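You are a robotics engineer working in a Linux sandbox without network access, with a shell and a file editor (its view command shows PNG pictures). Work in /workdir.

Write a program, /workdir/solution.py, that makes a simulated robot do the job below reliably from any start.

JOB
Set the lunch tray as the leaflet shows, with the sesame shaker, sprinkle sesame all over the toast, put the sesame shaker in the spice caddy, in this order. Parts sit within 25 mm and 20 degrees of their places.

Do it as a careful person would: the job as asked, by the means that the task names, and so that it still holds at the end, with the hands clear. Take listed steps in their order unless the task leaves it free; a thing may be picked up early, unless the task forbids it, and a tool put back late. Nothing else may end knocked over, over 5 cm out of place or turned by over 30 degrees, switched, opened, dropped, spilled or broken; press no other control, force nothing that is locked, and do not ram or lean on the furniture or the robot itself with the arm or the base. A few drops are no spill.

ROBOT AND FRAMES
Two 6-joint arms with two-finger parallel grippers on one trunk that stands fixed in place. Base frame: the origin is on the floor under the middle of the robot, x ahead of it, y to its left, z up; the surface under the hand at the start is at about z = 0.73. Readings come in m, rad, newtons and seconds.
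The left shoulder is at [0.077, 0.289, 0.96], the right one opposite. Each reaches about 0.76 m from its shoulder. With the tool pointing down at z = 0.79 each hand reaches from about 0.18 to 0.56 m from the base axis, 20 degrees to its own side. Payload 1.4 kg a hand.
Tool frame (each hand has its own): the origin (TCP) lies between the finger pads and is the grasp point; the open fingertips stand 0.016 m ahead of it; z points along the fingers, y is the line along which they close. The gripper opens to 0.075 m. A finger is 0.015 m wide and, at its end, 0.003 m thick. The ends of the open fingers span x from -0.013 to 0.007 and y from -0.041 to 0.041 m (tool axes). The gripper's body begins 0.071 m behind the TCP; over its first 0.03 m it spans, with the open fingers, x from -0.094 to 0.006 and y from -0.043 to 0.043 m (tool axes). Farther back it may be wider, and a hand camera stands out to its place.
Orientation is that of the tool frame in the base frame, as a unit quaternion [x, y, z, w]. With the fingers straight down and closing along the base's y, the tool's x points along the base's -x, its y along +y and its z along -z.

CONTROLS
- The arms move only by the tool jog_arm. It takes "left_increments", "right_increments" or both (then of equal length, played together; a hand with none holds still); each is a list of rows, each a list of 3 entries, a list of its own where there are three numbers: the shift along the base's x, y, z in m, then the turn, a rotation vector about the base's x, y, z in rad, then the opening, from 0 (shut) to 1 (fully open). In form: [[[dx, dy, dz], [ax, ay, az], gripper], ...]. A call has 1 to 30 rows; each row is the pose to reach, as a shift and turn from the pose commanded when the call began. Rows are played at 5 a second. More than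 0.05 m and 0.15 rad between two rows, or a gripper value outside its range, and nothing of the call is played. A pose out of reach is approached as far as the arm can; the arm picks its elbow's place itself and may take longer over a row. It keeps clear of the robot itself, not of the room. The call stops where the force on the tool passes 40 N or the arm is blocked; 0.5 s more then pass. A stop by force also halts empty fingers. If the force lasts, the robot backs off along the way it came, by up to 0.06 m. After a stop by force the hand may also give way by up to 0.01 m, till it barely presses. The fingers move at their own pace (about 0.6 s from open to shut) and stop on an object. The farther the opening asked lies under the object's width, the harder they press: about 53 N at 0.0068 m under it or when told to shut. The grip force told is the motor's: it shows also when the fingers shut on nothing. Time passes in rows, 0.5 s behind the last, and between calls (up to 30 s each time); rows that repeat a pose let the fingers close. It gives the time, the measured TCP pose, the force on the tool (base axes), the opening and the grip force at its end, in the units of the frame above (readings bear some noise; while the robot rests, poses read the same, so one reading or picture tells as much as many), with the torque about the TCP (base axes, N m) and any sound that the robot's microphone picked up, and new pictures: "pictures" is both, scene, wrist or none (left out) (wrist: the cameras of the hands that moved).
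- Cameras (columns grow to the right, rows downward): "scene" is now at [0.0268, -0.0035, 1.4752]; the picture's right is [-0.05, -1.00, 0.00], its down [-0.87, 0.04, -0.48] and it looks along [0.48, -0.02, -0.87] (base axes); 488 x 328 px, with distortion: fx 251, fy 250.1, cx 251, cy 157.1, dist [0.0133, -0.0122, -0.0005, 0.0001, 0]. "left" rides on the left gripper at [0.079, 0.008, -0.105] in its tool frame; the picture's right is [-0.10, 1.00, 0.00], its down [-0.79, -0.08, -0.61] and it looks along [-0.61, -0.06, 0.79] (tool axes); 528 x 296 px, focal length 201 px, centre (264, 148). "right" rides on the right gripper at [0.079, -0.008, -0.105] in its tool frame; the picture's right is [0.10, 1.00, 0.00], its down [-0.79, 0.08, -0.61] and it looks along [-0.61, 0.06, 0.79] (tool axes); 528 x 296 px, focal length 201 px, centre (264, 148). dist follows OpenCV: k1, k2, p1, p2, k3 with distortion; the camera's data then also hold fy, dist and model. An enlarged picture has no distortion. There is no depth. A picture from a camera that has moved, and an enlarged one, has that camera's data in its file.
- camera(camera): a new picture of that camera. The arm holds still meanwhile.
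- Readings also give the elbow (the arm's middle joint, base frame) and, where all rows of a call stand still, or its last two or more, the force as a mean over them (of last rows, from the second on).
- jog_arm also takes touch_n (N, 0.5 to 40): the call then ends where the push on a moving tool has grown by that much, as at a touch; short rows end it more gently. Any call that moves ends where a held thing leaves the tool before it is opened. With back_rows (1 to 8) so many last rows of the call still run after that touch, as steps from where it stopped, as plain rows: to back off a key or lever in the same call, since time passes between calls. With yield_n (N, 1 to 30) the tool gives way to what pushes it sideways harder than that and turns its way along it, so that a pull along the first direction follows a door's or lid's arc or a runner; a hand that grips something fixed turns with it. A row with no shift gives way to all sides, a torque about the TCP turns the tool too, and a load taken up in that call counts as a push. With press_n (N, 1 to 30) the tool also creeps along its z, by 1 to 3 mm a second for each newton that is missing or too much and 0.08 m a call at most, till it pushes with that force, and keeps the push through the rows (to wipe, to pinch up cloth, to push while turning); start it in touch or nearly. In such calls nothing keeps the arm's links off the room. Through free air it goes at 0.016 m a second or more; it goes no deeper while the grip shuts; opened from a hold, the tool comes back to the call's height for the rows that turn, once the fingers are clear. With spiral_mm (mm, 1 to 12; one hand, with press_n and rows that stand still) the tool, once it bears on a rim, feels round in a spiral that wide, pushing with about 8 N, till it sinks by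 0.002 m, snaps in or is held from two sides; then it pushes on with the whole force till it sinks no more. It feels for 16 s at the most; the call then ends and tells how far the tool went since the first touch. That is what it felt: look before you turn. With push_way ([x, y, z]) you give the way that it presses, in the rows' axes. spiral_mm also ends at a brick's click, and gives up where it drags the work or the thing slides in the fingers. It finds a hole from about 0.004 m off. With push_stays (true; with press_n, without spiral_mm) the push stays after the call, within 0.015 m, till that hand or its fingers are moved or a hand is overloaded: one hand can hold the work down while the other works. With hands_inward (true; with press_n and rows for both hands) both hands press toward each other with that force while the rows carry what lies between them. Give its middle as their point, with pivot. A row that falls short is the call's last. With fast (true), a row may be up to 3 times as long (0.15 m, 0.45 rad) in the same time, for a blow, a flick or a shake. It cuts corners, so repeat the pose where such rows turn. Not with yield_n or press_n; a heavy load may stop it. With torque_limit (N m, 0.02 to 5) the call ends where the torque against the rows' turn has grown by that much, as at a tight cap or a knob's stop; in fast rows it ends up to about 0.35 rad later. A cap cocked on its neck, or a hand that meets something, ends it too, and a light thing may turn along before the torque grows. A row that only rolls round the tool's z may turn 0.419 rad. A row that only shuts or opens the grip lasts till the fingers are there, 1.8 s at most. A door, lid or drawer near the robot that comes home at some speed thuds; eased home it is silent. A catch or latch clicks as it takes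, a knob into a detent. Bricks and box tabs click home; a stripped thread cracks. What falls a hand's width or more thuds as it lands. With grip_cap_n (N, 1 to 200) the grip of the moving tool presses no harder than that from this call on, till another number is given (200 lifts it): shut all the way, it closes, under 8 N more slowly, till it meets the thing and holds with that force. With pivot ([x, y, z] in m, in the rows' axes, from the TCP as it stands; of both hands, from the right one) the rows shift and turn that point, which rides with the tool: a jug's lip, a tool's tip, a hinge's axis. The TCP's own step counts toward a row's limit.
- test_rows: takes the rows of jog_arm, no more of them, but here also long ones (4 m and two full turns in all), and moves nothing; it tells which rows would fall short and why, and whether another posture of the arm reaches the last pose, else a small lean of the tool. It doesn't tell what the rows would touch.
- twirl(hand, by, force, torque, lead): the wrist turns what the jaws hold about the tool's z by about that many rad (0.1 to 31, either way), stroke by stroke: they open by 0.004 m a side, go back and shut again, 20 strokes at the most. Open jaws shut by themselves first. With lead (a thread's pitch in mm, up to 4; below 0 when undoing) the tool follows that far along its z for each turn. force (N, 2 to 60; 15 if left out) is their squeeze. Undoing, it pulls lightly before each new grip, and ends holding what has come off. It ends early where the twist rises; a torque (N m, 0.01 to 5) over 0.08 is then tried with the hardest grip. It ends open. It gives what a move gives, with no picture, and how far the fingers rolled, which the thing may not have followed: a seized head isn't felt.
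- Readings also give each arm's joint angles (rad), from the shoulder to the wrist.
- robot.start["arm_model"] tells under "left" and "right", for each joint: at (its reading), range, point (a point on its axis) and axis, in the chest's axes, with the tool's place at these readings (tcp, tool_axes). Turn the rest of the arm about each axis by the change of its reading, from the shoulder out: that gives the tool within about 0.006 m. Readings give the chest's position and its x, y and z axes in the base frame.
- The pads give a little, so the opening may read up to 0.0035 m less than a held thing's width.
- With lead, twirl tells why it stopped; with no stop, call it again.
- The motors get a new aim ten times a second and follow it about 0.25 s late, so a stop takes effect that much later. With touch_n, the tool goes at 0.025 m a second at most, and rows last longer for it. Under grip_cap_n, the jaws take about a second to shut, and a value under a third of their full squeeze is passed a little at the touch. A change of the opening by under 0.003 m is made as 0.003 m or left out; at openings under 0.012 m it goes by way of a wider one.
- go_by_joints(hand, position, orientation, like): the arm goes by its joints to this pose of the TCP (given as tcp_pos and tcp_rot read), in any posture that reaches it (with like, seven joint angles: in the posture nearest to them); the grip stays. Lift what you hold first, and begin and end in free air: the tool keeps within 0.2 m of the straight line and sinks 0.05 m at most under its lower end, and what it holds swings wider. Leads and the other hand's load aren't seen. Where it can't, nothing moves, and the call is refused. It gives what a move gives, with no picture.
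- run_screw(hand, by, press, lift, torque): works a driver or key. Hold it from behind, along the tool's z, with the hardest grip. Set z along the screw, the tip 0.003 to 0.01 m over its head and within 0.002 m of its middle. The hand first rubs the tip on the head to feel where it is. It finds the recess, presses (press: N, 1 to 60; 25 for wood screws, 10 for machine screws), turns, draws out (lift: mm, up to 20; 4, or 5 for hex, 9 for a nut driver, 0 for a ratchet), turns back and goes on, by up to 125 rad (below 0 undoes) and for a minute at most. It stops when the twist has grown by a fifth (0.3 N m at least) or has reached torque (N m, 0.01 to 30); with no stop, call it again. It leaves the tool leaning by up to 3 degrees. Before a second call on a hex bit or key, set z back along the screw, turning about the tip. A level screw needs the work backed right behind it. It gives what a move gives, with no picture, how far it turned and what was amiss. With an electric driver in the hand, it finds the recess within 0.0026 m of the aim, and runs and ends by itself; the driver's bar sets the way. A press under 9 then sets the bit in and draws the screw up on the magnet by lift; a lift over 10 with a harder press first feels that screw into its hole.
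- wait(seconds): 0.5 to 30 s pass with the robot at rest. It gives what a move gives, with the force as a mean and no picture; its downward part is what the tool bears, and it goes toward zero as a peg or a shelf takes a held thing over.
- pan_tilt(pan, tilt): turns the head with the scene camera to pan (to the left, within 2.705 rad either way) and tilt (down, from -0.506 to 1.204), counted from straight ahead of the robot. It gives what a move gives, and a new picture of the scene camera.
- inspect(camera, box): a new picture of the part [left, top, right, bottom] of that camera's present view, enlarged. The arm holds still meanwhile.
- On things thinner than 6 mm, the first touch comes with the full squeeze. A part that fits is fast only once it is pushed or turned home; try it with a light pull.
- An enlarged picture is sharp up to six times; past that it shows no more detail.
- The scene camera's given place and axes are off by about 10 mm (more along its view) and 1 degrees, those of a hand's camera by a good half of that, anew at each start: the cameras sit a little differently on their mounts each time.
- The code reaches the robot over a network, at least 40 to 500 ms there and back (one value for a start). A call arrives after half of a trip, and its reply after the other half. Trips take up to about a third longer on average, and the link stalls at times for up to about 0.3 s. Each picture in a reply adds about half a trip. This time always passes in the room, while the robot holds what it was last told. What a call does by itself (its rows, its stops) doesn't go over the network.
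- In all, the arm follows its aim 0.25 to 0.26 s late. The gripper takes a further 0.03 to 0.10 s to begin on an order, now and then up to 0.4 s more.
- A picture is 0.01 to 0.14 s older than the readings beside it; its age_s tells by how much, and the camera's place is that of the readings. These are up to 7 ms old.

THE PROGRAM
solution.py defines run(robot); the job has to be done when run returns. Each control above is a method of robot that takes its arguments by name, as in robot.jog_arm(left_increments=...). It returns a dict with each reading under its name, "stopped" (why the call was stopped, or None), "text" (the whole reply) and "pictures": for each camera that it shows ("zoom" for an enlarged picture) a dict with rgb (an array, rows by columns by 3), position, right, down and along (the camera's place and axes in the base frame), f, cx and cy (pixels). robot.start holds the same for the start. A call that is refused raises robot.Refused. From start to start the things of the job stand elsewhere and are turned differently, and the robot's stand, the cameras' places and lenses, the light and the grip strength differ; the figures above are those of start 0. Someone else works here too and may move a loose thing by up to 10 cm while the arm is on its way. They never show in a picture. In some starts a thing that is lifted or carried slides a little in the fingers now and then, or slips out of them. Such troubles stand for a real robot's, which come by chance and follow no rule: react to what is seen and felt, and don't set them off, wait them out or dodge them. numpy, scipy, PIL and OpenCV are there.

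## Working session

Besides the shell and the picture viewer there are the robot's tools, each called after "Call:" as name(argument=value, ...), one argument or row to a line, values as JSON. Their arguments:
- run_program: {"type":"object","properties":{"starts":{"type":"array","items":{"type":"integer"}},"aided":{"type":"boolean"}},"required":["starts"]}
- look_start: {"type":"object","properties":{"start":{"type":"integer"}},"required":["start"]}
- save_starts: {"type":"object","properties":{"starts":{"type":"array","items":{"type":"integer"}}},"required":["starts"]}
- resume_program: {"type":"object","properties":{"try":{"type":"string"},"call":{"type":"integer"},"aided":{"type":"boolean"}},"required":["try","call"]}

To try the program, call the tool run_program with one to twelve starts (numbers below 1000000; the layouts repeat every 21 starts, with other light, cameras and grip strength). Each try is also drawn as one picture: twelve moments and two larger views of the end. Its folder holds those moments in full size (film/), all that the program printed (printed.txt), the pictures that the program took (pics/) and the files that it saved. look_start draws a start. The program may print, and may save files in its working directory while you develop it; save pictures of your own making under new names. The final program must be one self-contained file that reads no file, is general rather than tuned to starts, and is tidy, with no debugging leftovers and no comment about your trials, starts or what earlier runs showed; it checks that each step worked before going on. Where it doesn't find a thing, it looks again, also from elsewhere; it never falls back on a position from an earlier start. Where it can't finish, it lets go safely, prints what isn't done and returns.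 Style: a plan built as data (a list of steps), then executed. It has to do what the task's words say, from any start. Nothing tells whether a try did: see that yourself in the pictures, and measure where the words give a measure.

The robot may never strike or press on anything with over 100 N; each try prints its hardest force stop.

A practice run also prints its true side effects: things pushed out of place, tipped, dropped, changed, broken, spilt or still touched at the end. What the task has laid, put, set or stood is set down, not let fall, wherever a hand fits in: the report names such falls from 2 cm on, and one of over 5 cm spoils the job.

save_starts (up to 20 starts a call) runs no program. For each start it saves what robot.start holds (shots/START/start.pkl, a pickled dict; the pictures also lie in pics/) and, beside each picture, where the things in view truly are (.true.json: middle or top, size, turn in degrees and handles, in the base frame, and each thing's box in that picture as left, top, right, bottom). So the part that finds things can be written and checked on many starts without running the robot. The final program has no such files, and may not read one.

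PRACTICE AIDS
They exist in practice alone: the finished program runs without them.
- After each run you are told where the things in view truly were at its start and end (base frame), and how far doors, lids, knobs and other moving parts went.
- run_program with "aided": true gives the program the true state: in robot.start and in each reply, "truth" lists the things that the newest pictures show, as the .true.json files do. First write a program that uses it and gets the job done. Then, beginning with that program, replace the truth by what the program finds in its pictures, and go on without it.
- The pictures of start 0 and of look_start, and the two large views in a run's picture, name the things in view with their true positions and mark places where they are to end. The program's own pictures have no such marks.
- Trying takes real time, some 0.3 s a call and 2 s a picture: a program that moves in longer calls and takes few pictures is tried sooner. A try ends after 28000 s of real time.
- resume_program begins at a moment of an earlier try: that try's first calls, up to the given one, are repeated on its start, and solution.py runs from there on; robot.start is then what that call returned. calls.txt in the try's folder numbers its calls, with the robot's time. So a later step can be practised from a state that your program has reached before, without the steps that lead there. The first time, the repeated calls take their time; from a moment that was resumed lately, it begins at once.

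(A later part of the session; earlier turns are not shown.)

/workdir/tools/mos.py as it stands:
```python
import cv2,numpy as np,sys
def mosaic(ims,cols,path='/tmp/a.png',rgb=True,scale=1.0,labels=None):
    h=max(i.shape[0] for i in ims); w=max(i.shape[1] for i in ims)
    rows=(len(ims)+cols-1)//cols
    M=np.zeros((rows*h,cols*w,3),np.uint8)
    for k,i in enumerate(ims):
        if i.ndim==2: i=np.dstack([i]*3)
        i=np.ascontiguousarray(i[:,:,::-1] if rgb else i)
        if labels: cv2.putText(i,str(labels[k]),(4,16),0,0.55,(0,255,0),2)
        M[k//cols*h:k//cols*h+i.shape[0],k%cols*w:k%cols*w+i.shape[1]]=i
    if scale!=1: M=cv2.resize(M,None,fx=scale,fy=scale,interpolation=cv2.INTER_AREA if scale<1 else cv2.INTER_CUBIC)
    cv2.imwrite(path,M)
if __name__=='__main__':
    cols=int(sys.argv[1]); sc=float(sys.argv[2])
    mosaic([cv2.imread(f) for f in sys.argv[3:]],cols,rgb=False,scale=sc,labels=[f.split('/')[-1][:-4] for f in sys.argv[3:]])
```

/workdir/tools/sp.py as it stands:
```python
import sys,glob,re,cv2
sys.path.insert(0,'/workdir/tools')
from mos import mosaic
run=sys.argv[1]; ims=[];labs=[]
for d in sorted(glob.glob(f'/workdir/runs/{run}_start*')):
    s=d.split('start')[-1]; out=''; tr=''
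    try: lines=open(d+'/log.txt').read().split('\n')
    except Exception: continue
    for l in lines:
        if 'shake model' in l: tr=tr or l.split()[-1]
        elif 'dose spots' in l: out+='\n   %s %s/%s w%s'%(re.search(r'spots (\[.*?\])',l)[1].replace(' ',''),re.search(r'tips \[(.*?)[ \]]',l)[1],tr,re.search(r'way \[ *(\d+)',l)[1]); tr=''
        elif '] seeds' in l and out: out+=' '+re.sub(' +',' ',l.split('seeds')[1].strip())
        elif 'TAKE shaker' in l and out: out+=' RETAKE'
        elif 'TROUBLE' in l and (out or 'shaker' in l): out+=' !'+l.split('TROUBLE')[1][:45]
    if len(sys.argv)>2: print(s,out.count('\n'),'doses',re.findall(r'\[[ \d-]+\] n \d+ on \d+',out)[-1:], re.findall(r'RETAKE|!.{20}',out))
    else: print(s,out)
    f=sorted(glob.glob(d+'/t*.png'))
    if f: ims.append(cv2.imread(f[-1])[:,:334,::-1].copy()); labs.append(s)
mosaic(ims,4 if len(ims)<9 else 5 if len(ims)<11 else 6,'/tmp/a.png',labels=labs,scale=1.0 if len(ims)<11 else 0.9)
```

```bash
cd /workdir; python3 tools/sp.py 073 | cut -c1-150; grep -n -B6 -A2 "no clear way" runs/073_start158/log.txt | cut -c1-200 | head -40; echo; grep -n -B5 -A3 "no clear way" runs/073_start165/log.txt | cut -c1-200| head -40
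```

```text
149 
   [0,0;0,0] 117./118 w50 [ 2 2 2 1 9 5 3 6 20] n 130 on 69
   [25,17;-20,17;-20,-24;25,-24] 118.1/119 w50 [11 5 3 2 25 9 12 10 28] n 227 on 147
   [25,-24;-20,-24;-20,17;3,-24] 121.1/122 w60 [10 4 11 34 26 24 26 18 43] n 353 on 277
   [-20,17;25,17;-20,-24] 123.5/124 w60 [14 19 19 35 33 30 28 31 60] n 464 on 383
152 
   [0,0;0,0] 117./104 w70 [0 0 0 0 0 0 0 0 0] n 126 on 14
   [0,0;0,0] 121./108 w70 [0 0 0 0 0 0 0 0 0] n 117 on 14
   [0,0;0,0] 125./110 w70 [0 0 0 0 0 0 2 1 0] n 132 on 21 RETAKE [0 0 0 0 0 0 2 1 0] n 137 on 24
   [0,0;0,0] 117.1/118 w70 [ 4 5 1 2 16 4 6 12 19] n 234 on 114
   [-19,-29;26,-29;26,12;4,-29] 117.9/118 w70 [ 7 6 16 16 20 17 25 21 28] n 368 on 237
   [-19,12;26,12] 120.3/121 w70 [12 29 16 15 44 17 37 36 42] n 515 on 372
   [26,12] 120.7/121 w70 [29 27 15 16 47 15 47 38 52] n 559 on 421
156 
   [0,0;0,0] 117./118 w300 [ 3 2 1 4 12 14 4 10 37] n 220 on 121
   [-22,21;-22,-20;23,21;23,-20] 117.4/118 w300 [ 2 7 4 18 19 21 9 19 41] n 302 on 191
   [23,21;-22,-20;-22,21;23,1] 120.5/118 w310 [13 9 8 17 20 27 23 20 49] n 392 on 260
   [-22,-20;-22,21;23,21] 123.7/113 w310 [13 10 10 18 24 26 24 23 51] n 401 on 269
   [-22,21;-22,-20;23,21] 127.3/116 w310 [13 16 11 19 25 28 23 28 52] n 426 on 290
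   [-22,-20;23,21] 130.3/119 w310 [19 18 6 20 26 26 29 24 58] n 460 on 311 RETAKE [15 18 11 17 23 21 23 31 52] n 446 on 305
   [0,0;0,0] 122./123 w300 [18 21 7 25 29 42 32 31 76] n 551 on 399
   [-33,-15] 122.8/123 w300 [23 23 26 22 33 38 32 49 73] n 602 on 452
158 
159 
   [0,0;0,0] 117./118 w70 [ 1 4 1 2 6 5 2 10 20] n 117 on 70
   [29,19;-16,-22;29,-22;29,-2] 118.1/118 w70 [28 6 5 2 20 15 30 16 36] n 256 on 211
   [29,-22;-16,-22;-16,19] 120.4/120 w70 [32 7 8 12 21 28 45 24 46] n 367 on 298
   [-16,19;-16,-22;29,-22] 122.3/124 w70 [29 32 11 27 41 35 45 35 67] n 515 on 435
160 
   [0,0;0,0] 117./118 w60 [ 7 3 4 3 8 29 12 4 45] n 202 on 144
   [-26,25;19,-15;-26,-15;-26,5] 116.9/118 w60 [ 7 14 13 10 19 36 19 19 59] n 349 on 272
   [19,25;19,-15;-26,-15] 119.5/120 w60 [17 15 29 26 23 34 44 31 56] n 466 on 381
161 
   [0,0;0,0] 117./118 w70 [ 2 7 3 1 14 15 4 6 27] n 173 on 110
   [26,19;26,-22;-18,-22;26,-2] 117.6/119 w70 [22 8 3 12 22 25 42 20 50] n 358 on 274
   [-18,-22;-18,19;26,-22] 120./120 w70 [21 17 18 26 30 32 42 22 57] n 466 on 361
162 
   [0,0;0,0] 117./118 w60 [ 0 5 2 2 5 10 2 6 14] n 98 on 67
   [29,23;-16,-18;29,-18;29,3] 118.3/119 w60 [31 5 5 7 12 12 22 12 34] n 244 on 199
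   [-16,23;-16,-18;29,-18;7,23] 120.6/121 w60 [27 21 7 15 43 12 24 28 43] n 377 on 311 RETAKE [ 5 15 32 21 10 54 26 34 46] n 412 on 337
   [0,0;0,0] 122.8/124 w110 [11 15 28 23 26 50 24 35 75] n 468 on 404
   [15,5] 124.2/125 w110 [11 17 29 25 30 50 28 33 69] n 485 on 413
   [15,5] 127.5/128 w80 [14 15 29 23 41 45 45 33 70] n 514 on 440
163 
   [0,0;0,0] 117./119 w220 [ 3 3 2 1 14 3 8 4 32] n 149 on 103
   [-24,-27;21,-27;21,14;-24,14] 117.8/119 w220 [ 9 5 9 10 15 21 24 9 39] n 246 on 194
   [-24,14;21,14;-24,-27;-24,-6] 120.5/122 w220 [16 12 13 16 36 21 26 24 53] n 394 on 311
   [-24,14;-24,-27] 123.1/124 w230 [15 19 21 16 42 27 34 28 48] n 473 on 347
164 
   [0,0;0,0] 117./118 w220 [ 1 1 2 5 2 12 10 3 17] n 135 on 93
   [16,30;-29,30;-29,-11;-7,30] 118.1/117 w220 [ 9 9 3 3 15 15 16 7 22] n 213 on 158
   [-29,-11;16,-11;-29,9;16,30] 121.2/120 w70 [13 19 22 9 23 32 21 31 37] n 375 on 295
   [16,-11;16,30] 123.6/125 w70 [17 20 27 25 28 36 37 40 48] n 474 on 385
165 
   [0,0;0,0] 117./118 w80 [ 2 0 0 2 5 6 4 1 27] n 124 on 76
   [17,21;-28,21;-28,-20;17,-20] 118.2/119 w230 [15 12 7 12 24 16 29 13 34] n 289 on 222
   [-28,-20;-28,21;17,-20;-28,1] 120.5/122 w230 [15 12 32 15 30 25 33 28 65] n 425 on 345
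   [-28,21] 122.9/124 w80 [12 27 32 14 24 23 32 32 59] n 453 on 361
   [17,21] 126.9/128 w80 [28 27 32 19 32 24 53 34 65] n 528 on 437
166 
   [0,0;0,0] 117./117 w60 [ 4 2 2 2 6 8 6 2 17] n 130 on 82
   [-27,20;-27,-20;18,-20;-27,0] 118.1/119 w60 [ 5 9 16 12 17 24 12 22 41] n 304 on 225
   [18,20;-27,20;18,-20;18,0] 120.4/122 w60 [20 14 18 16 33 34 51 26 55] n 473 on 377
18-[42] look l tray d [0 1 0 2 0 0] tra 1.00/30 pla 0.76/41 | plate pos [488.6  76.6 755.4] tilt 1.0 TRUE [0.484, 0.078, 0.765] z0 0.751 tilt 2 yaw -63.0
19-[46] look l tray d [ 0 -1  0 -2  1 -1] tra 1.00/39 pla 0.66/41 | plate pos [495.4  73.8 756.1] tilt 0.5 TRUE [0.49, 0.075, 0.766] z0 0.755 tilt 0 yaw -64.0
20-[49]   let go plate [439.4 145.2 758.2] F [-2.   0.6  0. ]
21-[50]   fingers 0.013 width 0.0133 grip 0.1 F [-1.  -0.3  1.2]
22-[59] scan missing  tra0.93 lea0.99 pla0.92 toa0.69 bow0.76 mil0.89 jel0.91 man0.96 sal0.95 spo1.00 str0.87 sha0.66 cad0.76
23-[59] TAKE shaker left tilt 56 at [-2.1  0.6 52.3] cock [0.0, 0.0, 0.0] cost 5.4 cpu 13
24:[59] TROUBLE no clear way for the hand
25-[65] scan missing  tra0.92 lea0.99 pla0.93 toa0.68 bow0.74 mil0.89 jel0.91 man0.96 sal0.95 spo1.00 str0.88 sha0.67 cad0.79
26-[65] TAKE shaker left tilt 56 at [-2.1  0.6 52.3] cock [0.0, 0.0, 0.0] cost 5.7 cpu 15
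27:[65] TROUBLE no clear way for the hand
28-[71] scan missing  tra0.93 lea0.99 pla0.93 toa0.68 bow0.74 mil0.88 jel0.91 man0.96 sal0.95 spo1.00 str0.87 sha0.66 cad0.73
29-[71] TAKE shaker left tilt 56 at [-2.1  0.6 52.3] cock [0.0, 0.0, 0.0] cost 5.7 cpu 17
30:[71] TROUBLE no clear way for the hand
31-[77] scan missing  tra0.92 lea0.99 pla0.93 toa0.68 bow0.74 mil0.89 jel0.91 man0.96 sal0.95 spo1.00 str0.87 sha0.66 cad0.78
32-[77] TAKE shaker left tilt 56 at [-2.1  0.6 52.3] cock [0.0, 0.0, 0.0] cost 5.7 cpu 19
33:[77] TROUBLE no clear way for the hand
34-[83] scan missing  tra0.93 lea0.99 pla0.93 toa0.68 bow0.73 mil0.89 jel0.91 man0.96 sal0.95 spo1.00 str0.87 sha0.65 cad0.71
35-[83] TAKE shaker left tilt 56 at [-2.1  0.6 52.3] cock [0.0, 0.0, 0.0] cost 5.4 cpu 22
36:[83] TROUBLE no clear way for the hand
37-[89] scan missing  tra0.91 lea0.99 pla0.93 toa0.68 bow0.74 mil0.89 jel0.91 man0.96 sal0.95 spo1.00 str0.87 sha0.66 cad0.75
38-[89] TAKE shaker left tilt 24 at [-1.7 -0.4 53.4] cock [0.0, 0.0, 0.0] cost 0.4 cpu 23

22-[48] look l tray d [0 0 0 0 0 0] tra 0.95/21 pla 0.98/43 | plate pos [421.  163.1 758.3] tilt 0.5 TRUE [0.411, 0.15, 0.768] z0 0.757 tilt 1 yaw -101.0
23-[52]   let go plate [398.8  75.1 758.3] F [ 4.2 -2.7  3.1]
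24-[53]   fingers 0.015 width 0.0150 grip 0.0 F [-0.1 -0.1  0.4]
25-[62] scan missing  tra0.90 lea0.96 pla0.88 toa0.71 bow0.70 mil0.87 jel0.79 man0.99 sal0.97 spo1.00 str0.87 sha0.59 cad0.74
26-[62] TAKE shaker left tilt 56 at [-2.1  0.6 52.3] cock [0.0, 0.0, 0.0] cost 4.6 cpu 13
27:[62] TROUBLE no clear way for the hand
28-[68] scan missing  tra0.90 lea0.96 pla0.88 toa0.70 bow0.71 mil0.93 jel0.79 man0.98 sal0.96 spo1.00 str0.87 sha0.64 cad0.74
29-[68] TAKE shaker left tilt 56 at [-2.1  0.6 52.3] cock [0.0, 0.0, 0.0] cost 4.6 cpu 16
30:[68] TROUBLE no clear way for the hand
31-[74] scan missing  tra0.91 lea0.96 pla0.88 toa0.70 bow0.71 mil0.93 jel0.79 man0.98 sal0.96 spo1.00 str0.87 sha0.64 cad0.73
32-[74] TAKE shaker left tilt 56 at [-1.9  1.1 52.3] cock [0.0, 0.0, 0.0] cost 4.6 cpu 18
33-[77] look l shaker d [ 1  0  0 -6  1  6] tra 1.00/61 pla 1.00/52 bow 0.00/12 mil 0.32/34 sal 0.64/11 spo 0.41/32 str 0.17/18 sha 1.00/16 | shaker pos [482.9 349.  730. ] tilt 0.0 TRUE [0.476, 0.335
```

```bash
cd /workdir; sed -n 1,400p src/f_plan.py
```

```text
# ---------------------------------------------------------------- keeping clear

SAFE_HEIGHT = TABLE + 0.15
EASY_ELBOW = 0.75
PAD_X = -0.001


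def finger_points(width):
    levels = [0.016, 0.006, -0.004, -0.017, -0.03, -0.043, -0.056, -0.075]
    x0, x1, thick = (np.interp(np.negative(levels), -FINGER[:, 0], column) for column in FINGER.T[1:])
    return np.array([[x, side * (width / 2 + t), z] for z, a, b, t in zip(levels, x0, x1, thick)
                     for x in np.linspace(a, b, int((b - a) / 0.018) + 2) for side in (-1, 1)])


def hand_balls(arm, q, as_read=False):
    """Centres and radii of balls round the gripper's body, its camera, the wrist and the forearm."""
    tools, joints, axes = chain(arm.hand, q) if as_read else arm.links(q)
    body = grid([-0.078, -0.055, -0.031, -0.008], [-0.028, 0.0, 0.028], [-0.088])
    stalk = [[0.025, 0, -0.112], [0.05, 0, -0.112], [0.087, 0.008 * SIDE[arm.hand], -0.115], [-0.044, 0, -0.125]]
    motor = SIDE[arm.hand] * axes[:, 4]
    links = np.stack([joints[:, 4], joints[:, 4] + 0.04 * motor, joints[:, 4] + 0.07 * motor, joints[:, 3],
                      0.7 * joints[:, 3] + 0.3 * joints[:, 2]], 1)
    radii = np.r_[[0.023] * len(body), 0.018, 0.018, 0.027, 0.042, 0.046, 0.044, 0.042, 0.056, 0.05]
    return np.concatenate([apply(tools, np.vstack([body, stalk])), links], 1), radii


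def thing_points(name):
    """Points round the foot and the top of a thing, in its own frame."""
    if name in HULLS:
        return HULLS[name]
    rings = [oblong(s.half_x, s.half_y, s.corner, z, s.x) for s in SOLIDS[name] for z in (0.0, s.top)]
    return np.unique(np.vstack(rings).round(4), axis=0)


def offsets(points, poses, near):
    """For each solid: which of the points are near it, how far they are beside it, and how far above it."""
    for name, pose in poses.items():
        local = (points - pose[:3, 3]).astype(np.float32) @ pose[:3, :3].astype(np.float32)
        for s in SOLIDS[name]:
            x, y, above = abs(local[:, 0] - s.x) - s.half_x, abs(local[:, 1] - s.y) - s.half_y, local[:, 2] - s.top
            which = np.flatnonzero((x < near) & (y < near) & (above < near))
            x, y = x[which] + s.corner, y[which] + s.corner
            beside = np.hypot(np.maximum(x, 0), np.maximum(y, 0)) + np.minimum(np.maximum(x, y), 0) - s.corner
            yield which, abs(beside + s.wall / 2) - s.wall / 2 if s.wall else beside, above[which]


def clearance(points, poses, radii=0.0, most=0.03):
    """The least distance between each set of balls (sets x balls x 3) and the table or any thing."""
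    flat = points.reshape(-1, 3)
    distance = flat[:, 2] - TABLE
    for which, beside, above in offsets(flat, poses, most + np.max(radii)):
        distance[which] = np.minimum(distance[which], np.maximum(beside, above))
    return np.minimum((distance.reshape(points.shape[:-1]) - radii).min(-1), most)


def rise_needed(points, poses, radii=0.0, margin=0.012, slide=0.0):
    """How far each set of balls has to rise to pass over everything with a margin, and over things after a slide."""
    flat, room = points.reshape(-1, 3), np.broadcast_to(radii, points.shape[:-1]).ravel() + margin
    rise, height = TABLE + room - flat[:, 2], np.maximum(room, slide)
    for which, beside, above in offsets(flat, poses, room.max() + 0.05):
        rise[which] = np.maximum(rise[which], np.where(beside < room[which], height[which] - above, -1.0))
    return rise.reshape(points.shape[:-1]).max(-1)


def thing_rise(name, things, poses, margin=0.012, slide=0.0):
    """How far each pose of a thing has to rise to be clear. It may stand right at the robot, so that gets no margin."""
    poses = dict(poses, robot=shifted(poses["robot"], [-margin - 0.008, 0.0, 0.0]))
    return rise_needed(apply(things, thing_points(name)), poses, margin=margin, slide=slide)


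def body_clearance(arm, q, width):
    """The hand's clearance from the robot's body by the readings, which are what the robot goes by."""
    def distance(points):
        trunk = np.max([points[..., 0] - 0.162, abs(points[..., 1]) - 0.44, points[..., 2] - 0.862], 0)
        return np.minimum(trunk, np.linalg.norm((points - shoulder(arm.hand))[..., :2], axis=-1) - 0.068)

    centres, radii = hand_balls(arm, q, as_read=True)
    fingers = apply(chain(arm.hand, q)[0], finger_points(width))
    return np.minimum(distance(fingers).min(-1), (distance(centres) - radii).min(-1) + 0.005)


def hand_clearance(arm, q, width, poses, touching=None):
    """The hand's clearance at these joint angles; only its fingers may come to the thing that it is touching."""
    others = {name: pose for name, pose in poses.items() if name != touching}
    points = finger_points(width)
    fingers = apply(arm.tool_at(q), points) + np.outer(0.006 * ramp(points[:, 2], -0.03, 0.0), UP)
    centres, radii = hand_balls(arm, q)
    return np.min([clearance(fingers, others), clearance(centres, poses, radii), body_clearance(arm, q, width)], 0)


def lift_needed(arm, name, grip, things, poses, margin=0.012, guess=0.04, slide=0.0):
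    """How far each pose of a held thing has to rise, at a guess by that much, till it and the hand are clear."""
    centres, radii = hand_balls(arm, arm.joints(shifted(things, guess * UP) @ grip)[0])
    return np.max([thing_rise(name, things, poses, margin, slide),
                   rise_needed(apply(things @ grip, finger_points(HOLDS[name].width)), poses, margin=margin),
                   rise_needed(centres - guess * UP, poses, radii, margin - 0.002)], 0)


# ---------------------------------------------------------------- routes

def way_back(tools):
    """The shift that draws each hand back and raises it by 1."""
    way = UP - 2 * tools[..., :3, 2] * (tools[..., 2:3, 2] < -0.3)
    return way / way[..., 2:]


def raised(arm, q, height=SAFE_HEIGHT, inward=0.0):
    """Joint angles with the hand drawn back till all of it is over that height, as far as the joints allow."""
    tool = arm.tool_at(q)
    centres, radii = hand_balls(arm, q[None])
    rise = max(height - min(tool[2, 3] - 0.02, (centres[0, :, 2] - radii).min()), 0.0)
    out = unit((tool[:3, 3] - shoulder(arm.hand)) * [1, 1, 0])
    q = arm.joints(shifted(tool, rise * way_back(tool) - inward * out))[0]
    q += max(EASY_ELBOW - q[2], 0.0) * np.array([0.0, -0.5, 1.0, -0.5, 0.0, 0.0])
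    return np.clip(q, JOINT_LOW + 0.1, JOINT_HIGH - 0.1)


def route(arm, goal, poses, width):
    """Stops that take the empty hand up, across and down to the goal's joint angles without touching anything.

    A hand that starts too near to something only has to get no nearer.
    """
    best = (np.inf, None)
    for extra, pull_first, pull_last in product((0.0, 0.05), (0.0, 0.08, 0.2), (0.0, 0.08, 0.2)):
        first = [raised(arm, arm.q, SAFE_HEIGHT + extra * (k > 0), pull_first * (k > 0)) for k in range(2)]
        last = [raised(arm, goal, SAFE_HEIGHT + extra * (k < 1), pull_last * (k < 1)) for k in range(2)]
        stops = [arm.q, *first, *last, goal]
        room = hand_clearance(arm, joint_line(*stops[1:-1]), width, poses)
        cost = abs(np.diff(stops, axis=0)).max(1).sum() - 200 * room.min() - 50 * room.mean()
        if np.all(room > np.minimum(np.maximum.accumulate(room) - 0.002, 0.004)) and cost < best[0]:
            best = (cost, stops)
        if room.min() >= 0.03:
            break
    if best[1] is None:
        raise Trouble("no clear way for the hand")
    return best[1]


def vantage(arm, point, views, poses):
    """Joint angles from which the hand's camera looks down on a point, from a side that other views lack."""
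    headings, tilts, rolls = grid(np.arange(12) * np.pi / 6, [0.0, 0.25, 0.5, 0.75], np.arange(8) * np.pi / 4).T
    tools = frame(point, about(2, headings) @ about(1, tilts) @ about(2, rolls) @ DOWN) @ frame([-0.008, 0.0, -0.13])
    q, room = arm.joints(tools)
    sights = unit((tools @ arm.mount)[:, :3, 3] - point)
    likeness = np.max([sights @ unit(view.pose[:3, 3] - point) for view in views], 0)
    likeness += 2 * ramp(sights[:, 2], 0.85, 0.0)
    costs = np.where((room > 2 * SPARE) & (hand_clearance(arm, q, OPENING, poses) >= 0.025), likeness, np.inf)
    if np.isinf(costs.min()):
        raise Trouble("no place to look from")
    return q[np.argmin(costs)]


def carry_route(arm, name, grip, start, goal, poses):
    """Joint angles that carry an upright thing from over start to over goal as low as the things between allow.

    Returns the cost, the joint angles and the heights over start and goal; None where there is no such way.
    """
    t = np.linspace(0, 1, 41)
    chord = goal[:3, 3] - start[:3, 3]
    side = np.cross(UP, chord) / (np.linalg.norm(chord[:2]) + 1e-6)
    spin = wrap(yaw_of(goal) - yaw_of(start))
    ways = [(0.0, 0.0)] + [(size * sign, size * sign * skew) for size in (0.05, 0.1, 0.17) for sign in (-1, 1)
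                           for skew in (0.0, -0.6, 0.6)]
    best = None
    for angle, (bow, skew) in product((spin, spin - 2 * np.pi * np.sign(spin)), ways):
        bulge = bow * np.sin(np.pi * t) + skew * np.sin(2 * np.pi * t)
        things = frame(start[:3, 3] + np.outer(t, chord) + np.outer(bulge, side), about(2, yaw_of(start) + t * angle))
        things[:, 2, 3] = TABLE
        if arm.joints(shifted(things, 0.04 * UP) @ grip)[1].min() < -0.1:
            continue
        rise = lift_needed(arm, name, grip, things, poses, slide=HOLDS[name].slide)
        rise[[0, -1]] = np.maximum(rise[[0, -1]], np.array([start[2, 3], goal[2, 3]]) - TABLE + 0.012)
        length = np.linalg.norm(np.diff(things[:, :3, 3], axis=0), axis=1).sum() + 0.1 * abs(angle)
        rise = np.max(rise - 0.5 * np.maximum(abs(t[:, None] - t) * length - 0.02, 0), 1)
        q, room = arm.joints(shifted(things, np.outer(rise, UP)) @ grip)
        cost = 0.25 * length + 3 * rise.max() + 3 * rise.mean() + max(0.15 - room.min(), 0)
        cost -= 50 * min(body_clearance(arm, q, HOLDS[name].width).min(), 0)
        if room.min() > SPARE / 2 and abs(np.diff(q, axis=0)).max() < 0.4 and (best is None or cost < best[0]):
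            best = (cost, q, TABLE + rise[[0, -1]])
    return best


def swing_lift(arm, name, grip, things, poses, slide, *options):
    """How far the poses of a thing that is being tipped have to rise, even if it slides that far toward its foot."""
    return np.maximum(lift_needed(arm, name, grip, things, poses, *options),
                      thing_rise(name, things @ frame(-slide * UP), poses, 0.004))


def swing_route(arm, name, grip, start, goal, poses, slide):
    """Joint angles that tip a held thing from one posture to another, clear of all else; None if there are none."""
    things = arm.tool_at(np.linspace(start, goal, 25)) @ inverse(grip)
    rise = np.maximum(swing_lift(arm, name, grip, things, poses, slide, 0.016, 0.0), 0)
    rise = np.max(rise - 0.008 * np.maximum(abs(np.arange(25)[:, None] - np.arange(25)) - 1, 0), 1)
    q, room = arm.joints(shifted(things, np.outer(rise, UP)) @ grip)
    tilts = tilt_of(things)
    return joint_line(start, *q, goal) if room.min() > 0 and tilts.max() < tilts[[0, -1]].max() + 0.05 else None


# ---------------------------------------------------------------- grips

ASKEW = 0.2  # a held thing that is tilted by more has to be righted before it is carried
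TILTS = np.radians([0, 12, -12, 24, -24, 33, -33, 41, -41, 47, -47, 52, -52, 56, -56])


def grips_for(name):
    """Tool poses in the thing's frame, and what each costs for not being square to it."""
    hold, grips, costs = HOLDS[name], [], []
    for point, lean, tilt, flip in product(hold.points, hold.leans, TILTS, (0.0, np.pi)):
        square = about(0, lean - hold.flare)
        rotation = square @ about(1, tilt) @ about(2, flip) @ DOWN
        lowest = max(((square.T @ rotation) @ [x, 0, FINGER[0, 0]])[2] for x in FINGER[0, 1:3])
        centre = ((square.T @ rotation) @ [PAD_X, 0, FINGER[0, 0]])[2]
        reach = hold.depth + (centre - lowest) * (hold.depth < 0.005)
        tip = point + reach * (square @ -UP if hold.flare or hold.depth < 0.005 else rotation[:, 2])
        grips.append(frame(tip - rotation @ [PAD_X, 0, FINGER[0, 0]], rotation))
        costs.append(0.5 * tilt ** 2 + 2 * abs(lean) + hold.stray * np.linalg.norm(np.subtract(point, hold.points[0])))
    return np.array(grips), np.array(costs)


def spins_of(name):
    return frame(rotation=about(2, np.arange(HOLDS[name].spins) * 2 * np.pi / HOLDS[name].spins))


def standoff(name, thing, tools):
    """The tool poses drawn back from a grip till the fingertips are clear over the thing."""
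    rise = thing[2, 3] + SOLIDS[name][0].top + 0.035 - tools[..., 2, 3]
    way = np.cross(tools[..., :3, 1], np.cross(UP, tools[..., :3, 1])) if HOLDS[name].width < 0.015 else way_back(tools)
    return shifted(tools, way * (rise / way[..., 2])[..., None])


def release_width(name):
    return min(max(HOLDS[name].width + 0.009, 0.013), HOLDS[name].opening)


def release_pose(name, thing, grips):
    """The tool poses that hold a thing at its place, or as little over it as keeps the fingertips off the floor."""
    lowest = apply(grips, finger_points(release_width(name)))[..., 2].min(-1)
    return shifted(thing @ grips, np.maximum(-lowest, 0)[..., None] * UP)


def grip_costs(arm, name, thing, tools, width, poses, spare=SPARE):
    """What it costs to come down to each tool pose at a thing, by the room to joint limits and to other things."""
    shape, tools = tools.shape[:-2], tools.reshape(-1, 4, 4)
    (q, room), (q_over, room_over) = arm.joints(tools), arm.joints(standoff(name, thing, tools))
    room = np.minimum(room, room_over)
    costs, able = np.full(len(tools), np.inf), np.flatnonzero(room > spare)
    if len(able):
        poses = dict(poses, **{name: thing})
        free = np.minimum(*[hand_clearance(arm, joints[able], width, poses, name) for joints in (q, q_over)])
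        tightness = 3 * ramp(free, 0.014, 0.0) ** 2 + 2 * ramp(room[able], 0.3, 0.0) ** 2
        costs[able] = np.where(free > 0.1 * spare - 0.003, tightness, np.inf)
    return costs.reshape(shape)


def cocked(name, rotation):
    """The turn of a thing about its grip point that shutting fingers give it when they come askew by that much."""
    point = frame(HOLDS[name].points[0])
    return point @ frame(rotation=turn(rotation)) @ inverse(point)


def righted(arm, name, grip, pose, poses, source=None, slide=0.0):
    """An upright pose near that of a held thing, clear of all else, with the way there; None if there is none.

    Where an upright pose is given as a source, the thing can be carried from that one to it.
    """
    start, level = arm.joints(pose @ grip)[0], upright(pose)
    level[2, 3] = TABLE
    shifts = grid(*[np.linspace(-0.16, 0.16, 9)] * 2, [0.0])
    things = (shifted(level, shifts)[:, None] @ frame(rotation=about(2, np.linspace(-2.8, 2.8, 15)))).reshape(-1, 4, 4)
    things = shifted(things, np.outer(swing_lift(arm, name, grip, things, poses, slide), UP))
    q, room = arm.joints(things @ grip)
    costs = abs(q - start).max(1) + 10 * things[:, 2, 3] + np.where(room > 2 * SPARE, ramp(room, 0.3, 0.0), np.inf)
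    if source is not None:
        costs += 0.3 * abs(q - arm.joints(source @ grip)[0]).sum(1)
    for k in ever_sparser(costs):
        way = swing_route(arm, name, grip, start, q[k], poses, slide)
        if way is not None and (source is None or carry_route(arm, name, grip, source, things[k], poses)):
            return things[k], way
    return None


def ever_sparser(costs, count=16):
    """The flat indices of the lowest finite cost and of ever more widely spaced higher ones."""
    ranks = np.arange(count) ** 2
    return np.argsort(costs, None)[ranks[ranks < np.isfinite(costs).sum()]]


class Choice(NamedTuple):
    """How to take a thing: the tool's pose in its frame, and how the thing turns as the fingers shut."""
    cost: float
    arm: Arm
    grip: np.ndarray
    cock: np.ndarray


def choose_grip(arms, name, start, goal, poses, further=None):
    """The cheapest way to both take the thing at start and set it at goal; None if there is none.

    further(arm, grip) is what a grip costs for the work between the two. A goal of None only asks for lifting it.
    """
    grips, costs = grips_for(name)
    spins, options = spins_of(name), []
    standing = {other: pose for other, pose in poses.items() if other != name}
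    others = without(poses, name)
    yaws, end = np.arange(len(spins)) * 2 * np.pi / len(spins), start if goal is None else goal
    turning = 0.15 * abs(wrap(yaw_of(end) - yaw_of(start) + yaws - yaws[:, None]))
    for arm, askew in product(arms, HOLDS[name].askew):
        cock = spins @ cocked(name, askew) @ inverse(spins)
        take = grip_costs(arm, name, start, start @ (cock @ spins)[:, None] @ grips, HOLDS[name].opening, standing)
        leave = 0.0 if goal is None else grip_costs(
            arm, name, goal, release_pose(name, goal, spins[:, None] @ grips), release_width(name), others)
        total = take[:, None] + leave + turning[..., None] + costs + 20 * np.linalg.norm(askew)
        for g in np.flatnonzero(np.isfinite(total).any((0, 1))) if further else []:
            total[..., g] += further(arm, grips[g])
        for i, j, g in zip(*np.unravel_index(ever_sparser(total), total.shape)):
            choice = Choice(total[i, j, g], arm, spins[i] @ grips[g], cock[i])
            options.append((choice, end @ spins[j] @ inverse(spins[i])))
    for choice, end in sorted(options, key=lambda option: option[0].cost):
        lifted = (start @ choice.cock,)
        if tilt_of(start @ choice.cock) > ASKEW:
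            lifted = righted(choice.arm, name, choice.grip, start @ choice.cock, others)
        if lifted and goal is None:
            return choice
        way = lifted and carry_route(choice.arm, name, choice.grip, upright(lifted[0]), end, others)
        if way:
            return choice._replace(cost=choice.cost + way[0])
    return None


def free_spots(name, poses, top):
    """Points of the table and the tray where a thing can stand well clear of all else."""
    spots = grid(np.arange(0.24, 0.62, 0.02), np.arange(-0.56, 0.50, 0.02), [TABLE])
    spots[:, 2] = [floor_under(spot, poses) for spot in spots]
    radius = np.linalg.norm(thing_points(name)[:, :2], axis=1).max() + 0.016
    foot = lathe(*[(r, 0.003) for r in np.linspace(0, radius, 8)])[::3]
    inland = on_table(top, spots[:, None] + circle(radius + 0.002, 0.0, 12)).all(1)
    return spots[inland & (clearance(spots[:, None] + foot, without(poses, name)) > 0.002)]


def floor_under(point, poses):
    """The height of what a thing with its middle at that point stands on."""
    for name in ("caddy", "tray"):
        floor = SOLIDS[name][0]
        if name in poses and np.all(abs(apply(inverse(poses[name]), point)[:2]) < floor[:2]):
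            return TABLE + floor.top
    return TABLE


def spread_out(spots, count, spacing=0.05):
    """The first spots of a list that keep some distance from each other."""
    chosen = []
    for spot in spots:
        if len(chosen) < count and all(np.linalg.norm(spot - other) > spacing for other in chosen):
            chosen.append(spot)
    return chosen


def choose_relay(arms, name, goal, poses, top, further=None):
    """A free pose that one grip can bring the thing to, and another from there to its goal; None if there is none."""
    start, options = poses[name], []
    spots, near = free_spots(name, poses, top), (start if goal is None else goal)[:2, 3]
    spots = spots[np.argsort(np.linalg.norm(spots[:, :2] - (near + [0.36, -0.1]) / 2, axis=1))]
    turns = np.arange(8) * np.pi / 4 if goal is None else [0.0, 0.5, -0.5] if SHAPES[name].period else [0.0]
    for spot, turned in product(spread_out(spots, 40), turns):
        pose = frame(spot, about(2, yaw_of(start) + turned))
        second = choose_grip(arms, name, pose, goal, dict(without(poses, name), **{name: pose}), further)
        first = second and choose_grip(arms, name, start, pose, poses)
        if first:
            options.append((first.cost + second.cost, pose))
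        if len(options) == 5:
            break
    return min(options, key=itemgetter(0))[1] if options else None


def in_the_way(arms, name, goal, poses):
    """What can be lifted and leaves no room to take the named thing, or to set it at its goal; None if nothing does."""
    start = poses[name]
    goal = goal if choose_grip(arms, name, start, None, poses) else None
    near = (start if goal is None else goal)[:2, 3]
    others = set(without(poses, name)) & {"bowl", "salad", "milk", "mandarin", "jelly", "spoon"}
    for other in sorted(others, key=lambda other: np.linalg.norm(poses[other][:2, 3] - near))[:3]:
        frees = choose_grip(arms, name, start, goal, without(poses, other))
        if frees and choose_grip(arms, other, poses[other], None, poses):
            return other
    return None


def sight_cost(arm, grip):
    """What a grip on the straw costs for the view that the hand's camera has of its tip."""
    camera = grip @ arm.mount
    tip = inverse(camera)[:3, 3]
    slant = np.linalg.norm(camera[:2, 3]) / camera[2, 3]
    return slant ** 2 if 0 < slant < 2.2 and -0.68 < tip[1] / tip[2] < -0.2 else np.inf


# ---------------------------------------------------------------- tipping the shaker

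# Seeds pour out from a tip of about 125 degrees on. Short of that, each shake brings out a pinch of them.
DRY_TIP, FIRST_TIP, AMPLE_TIP, MOST_TIP = np.radians([102, 117, 127, 136])
```

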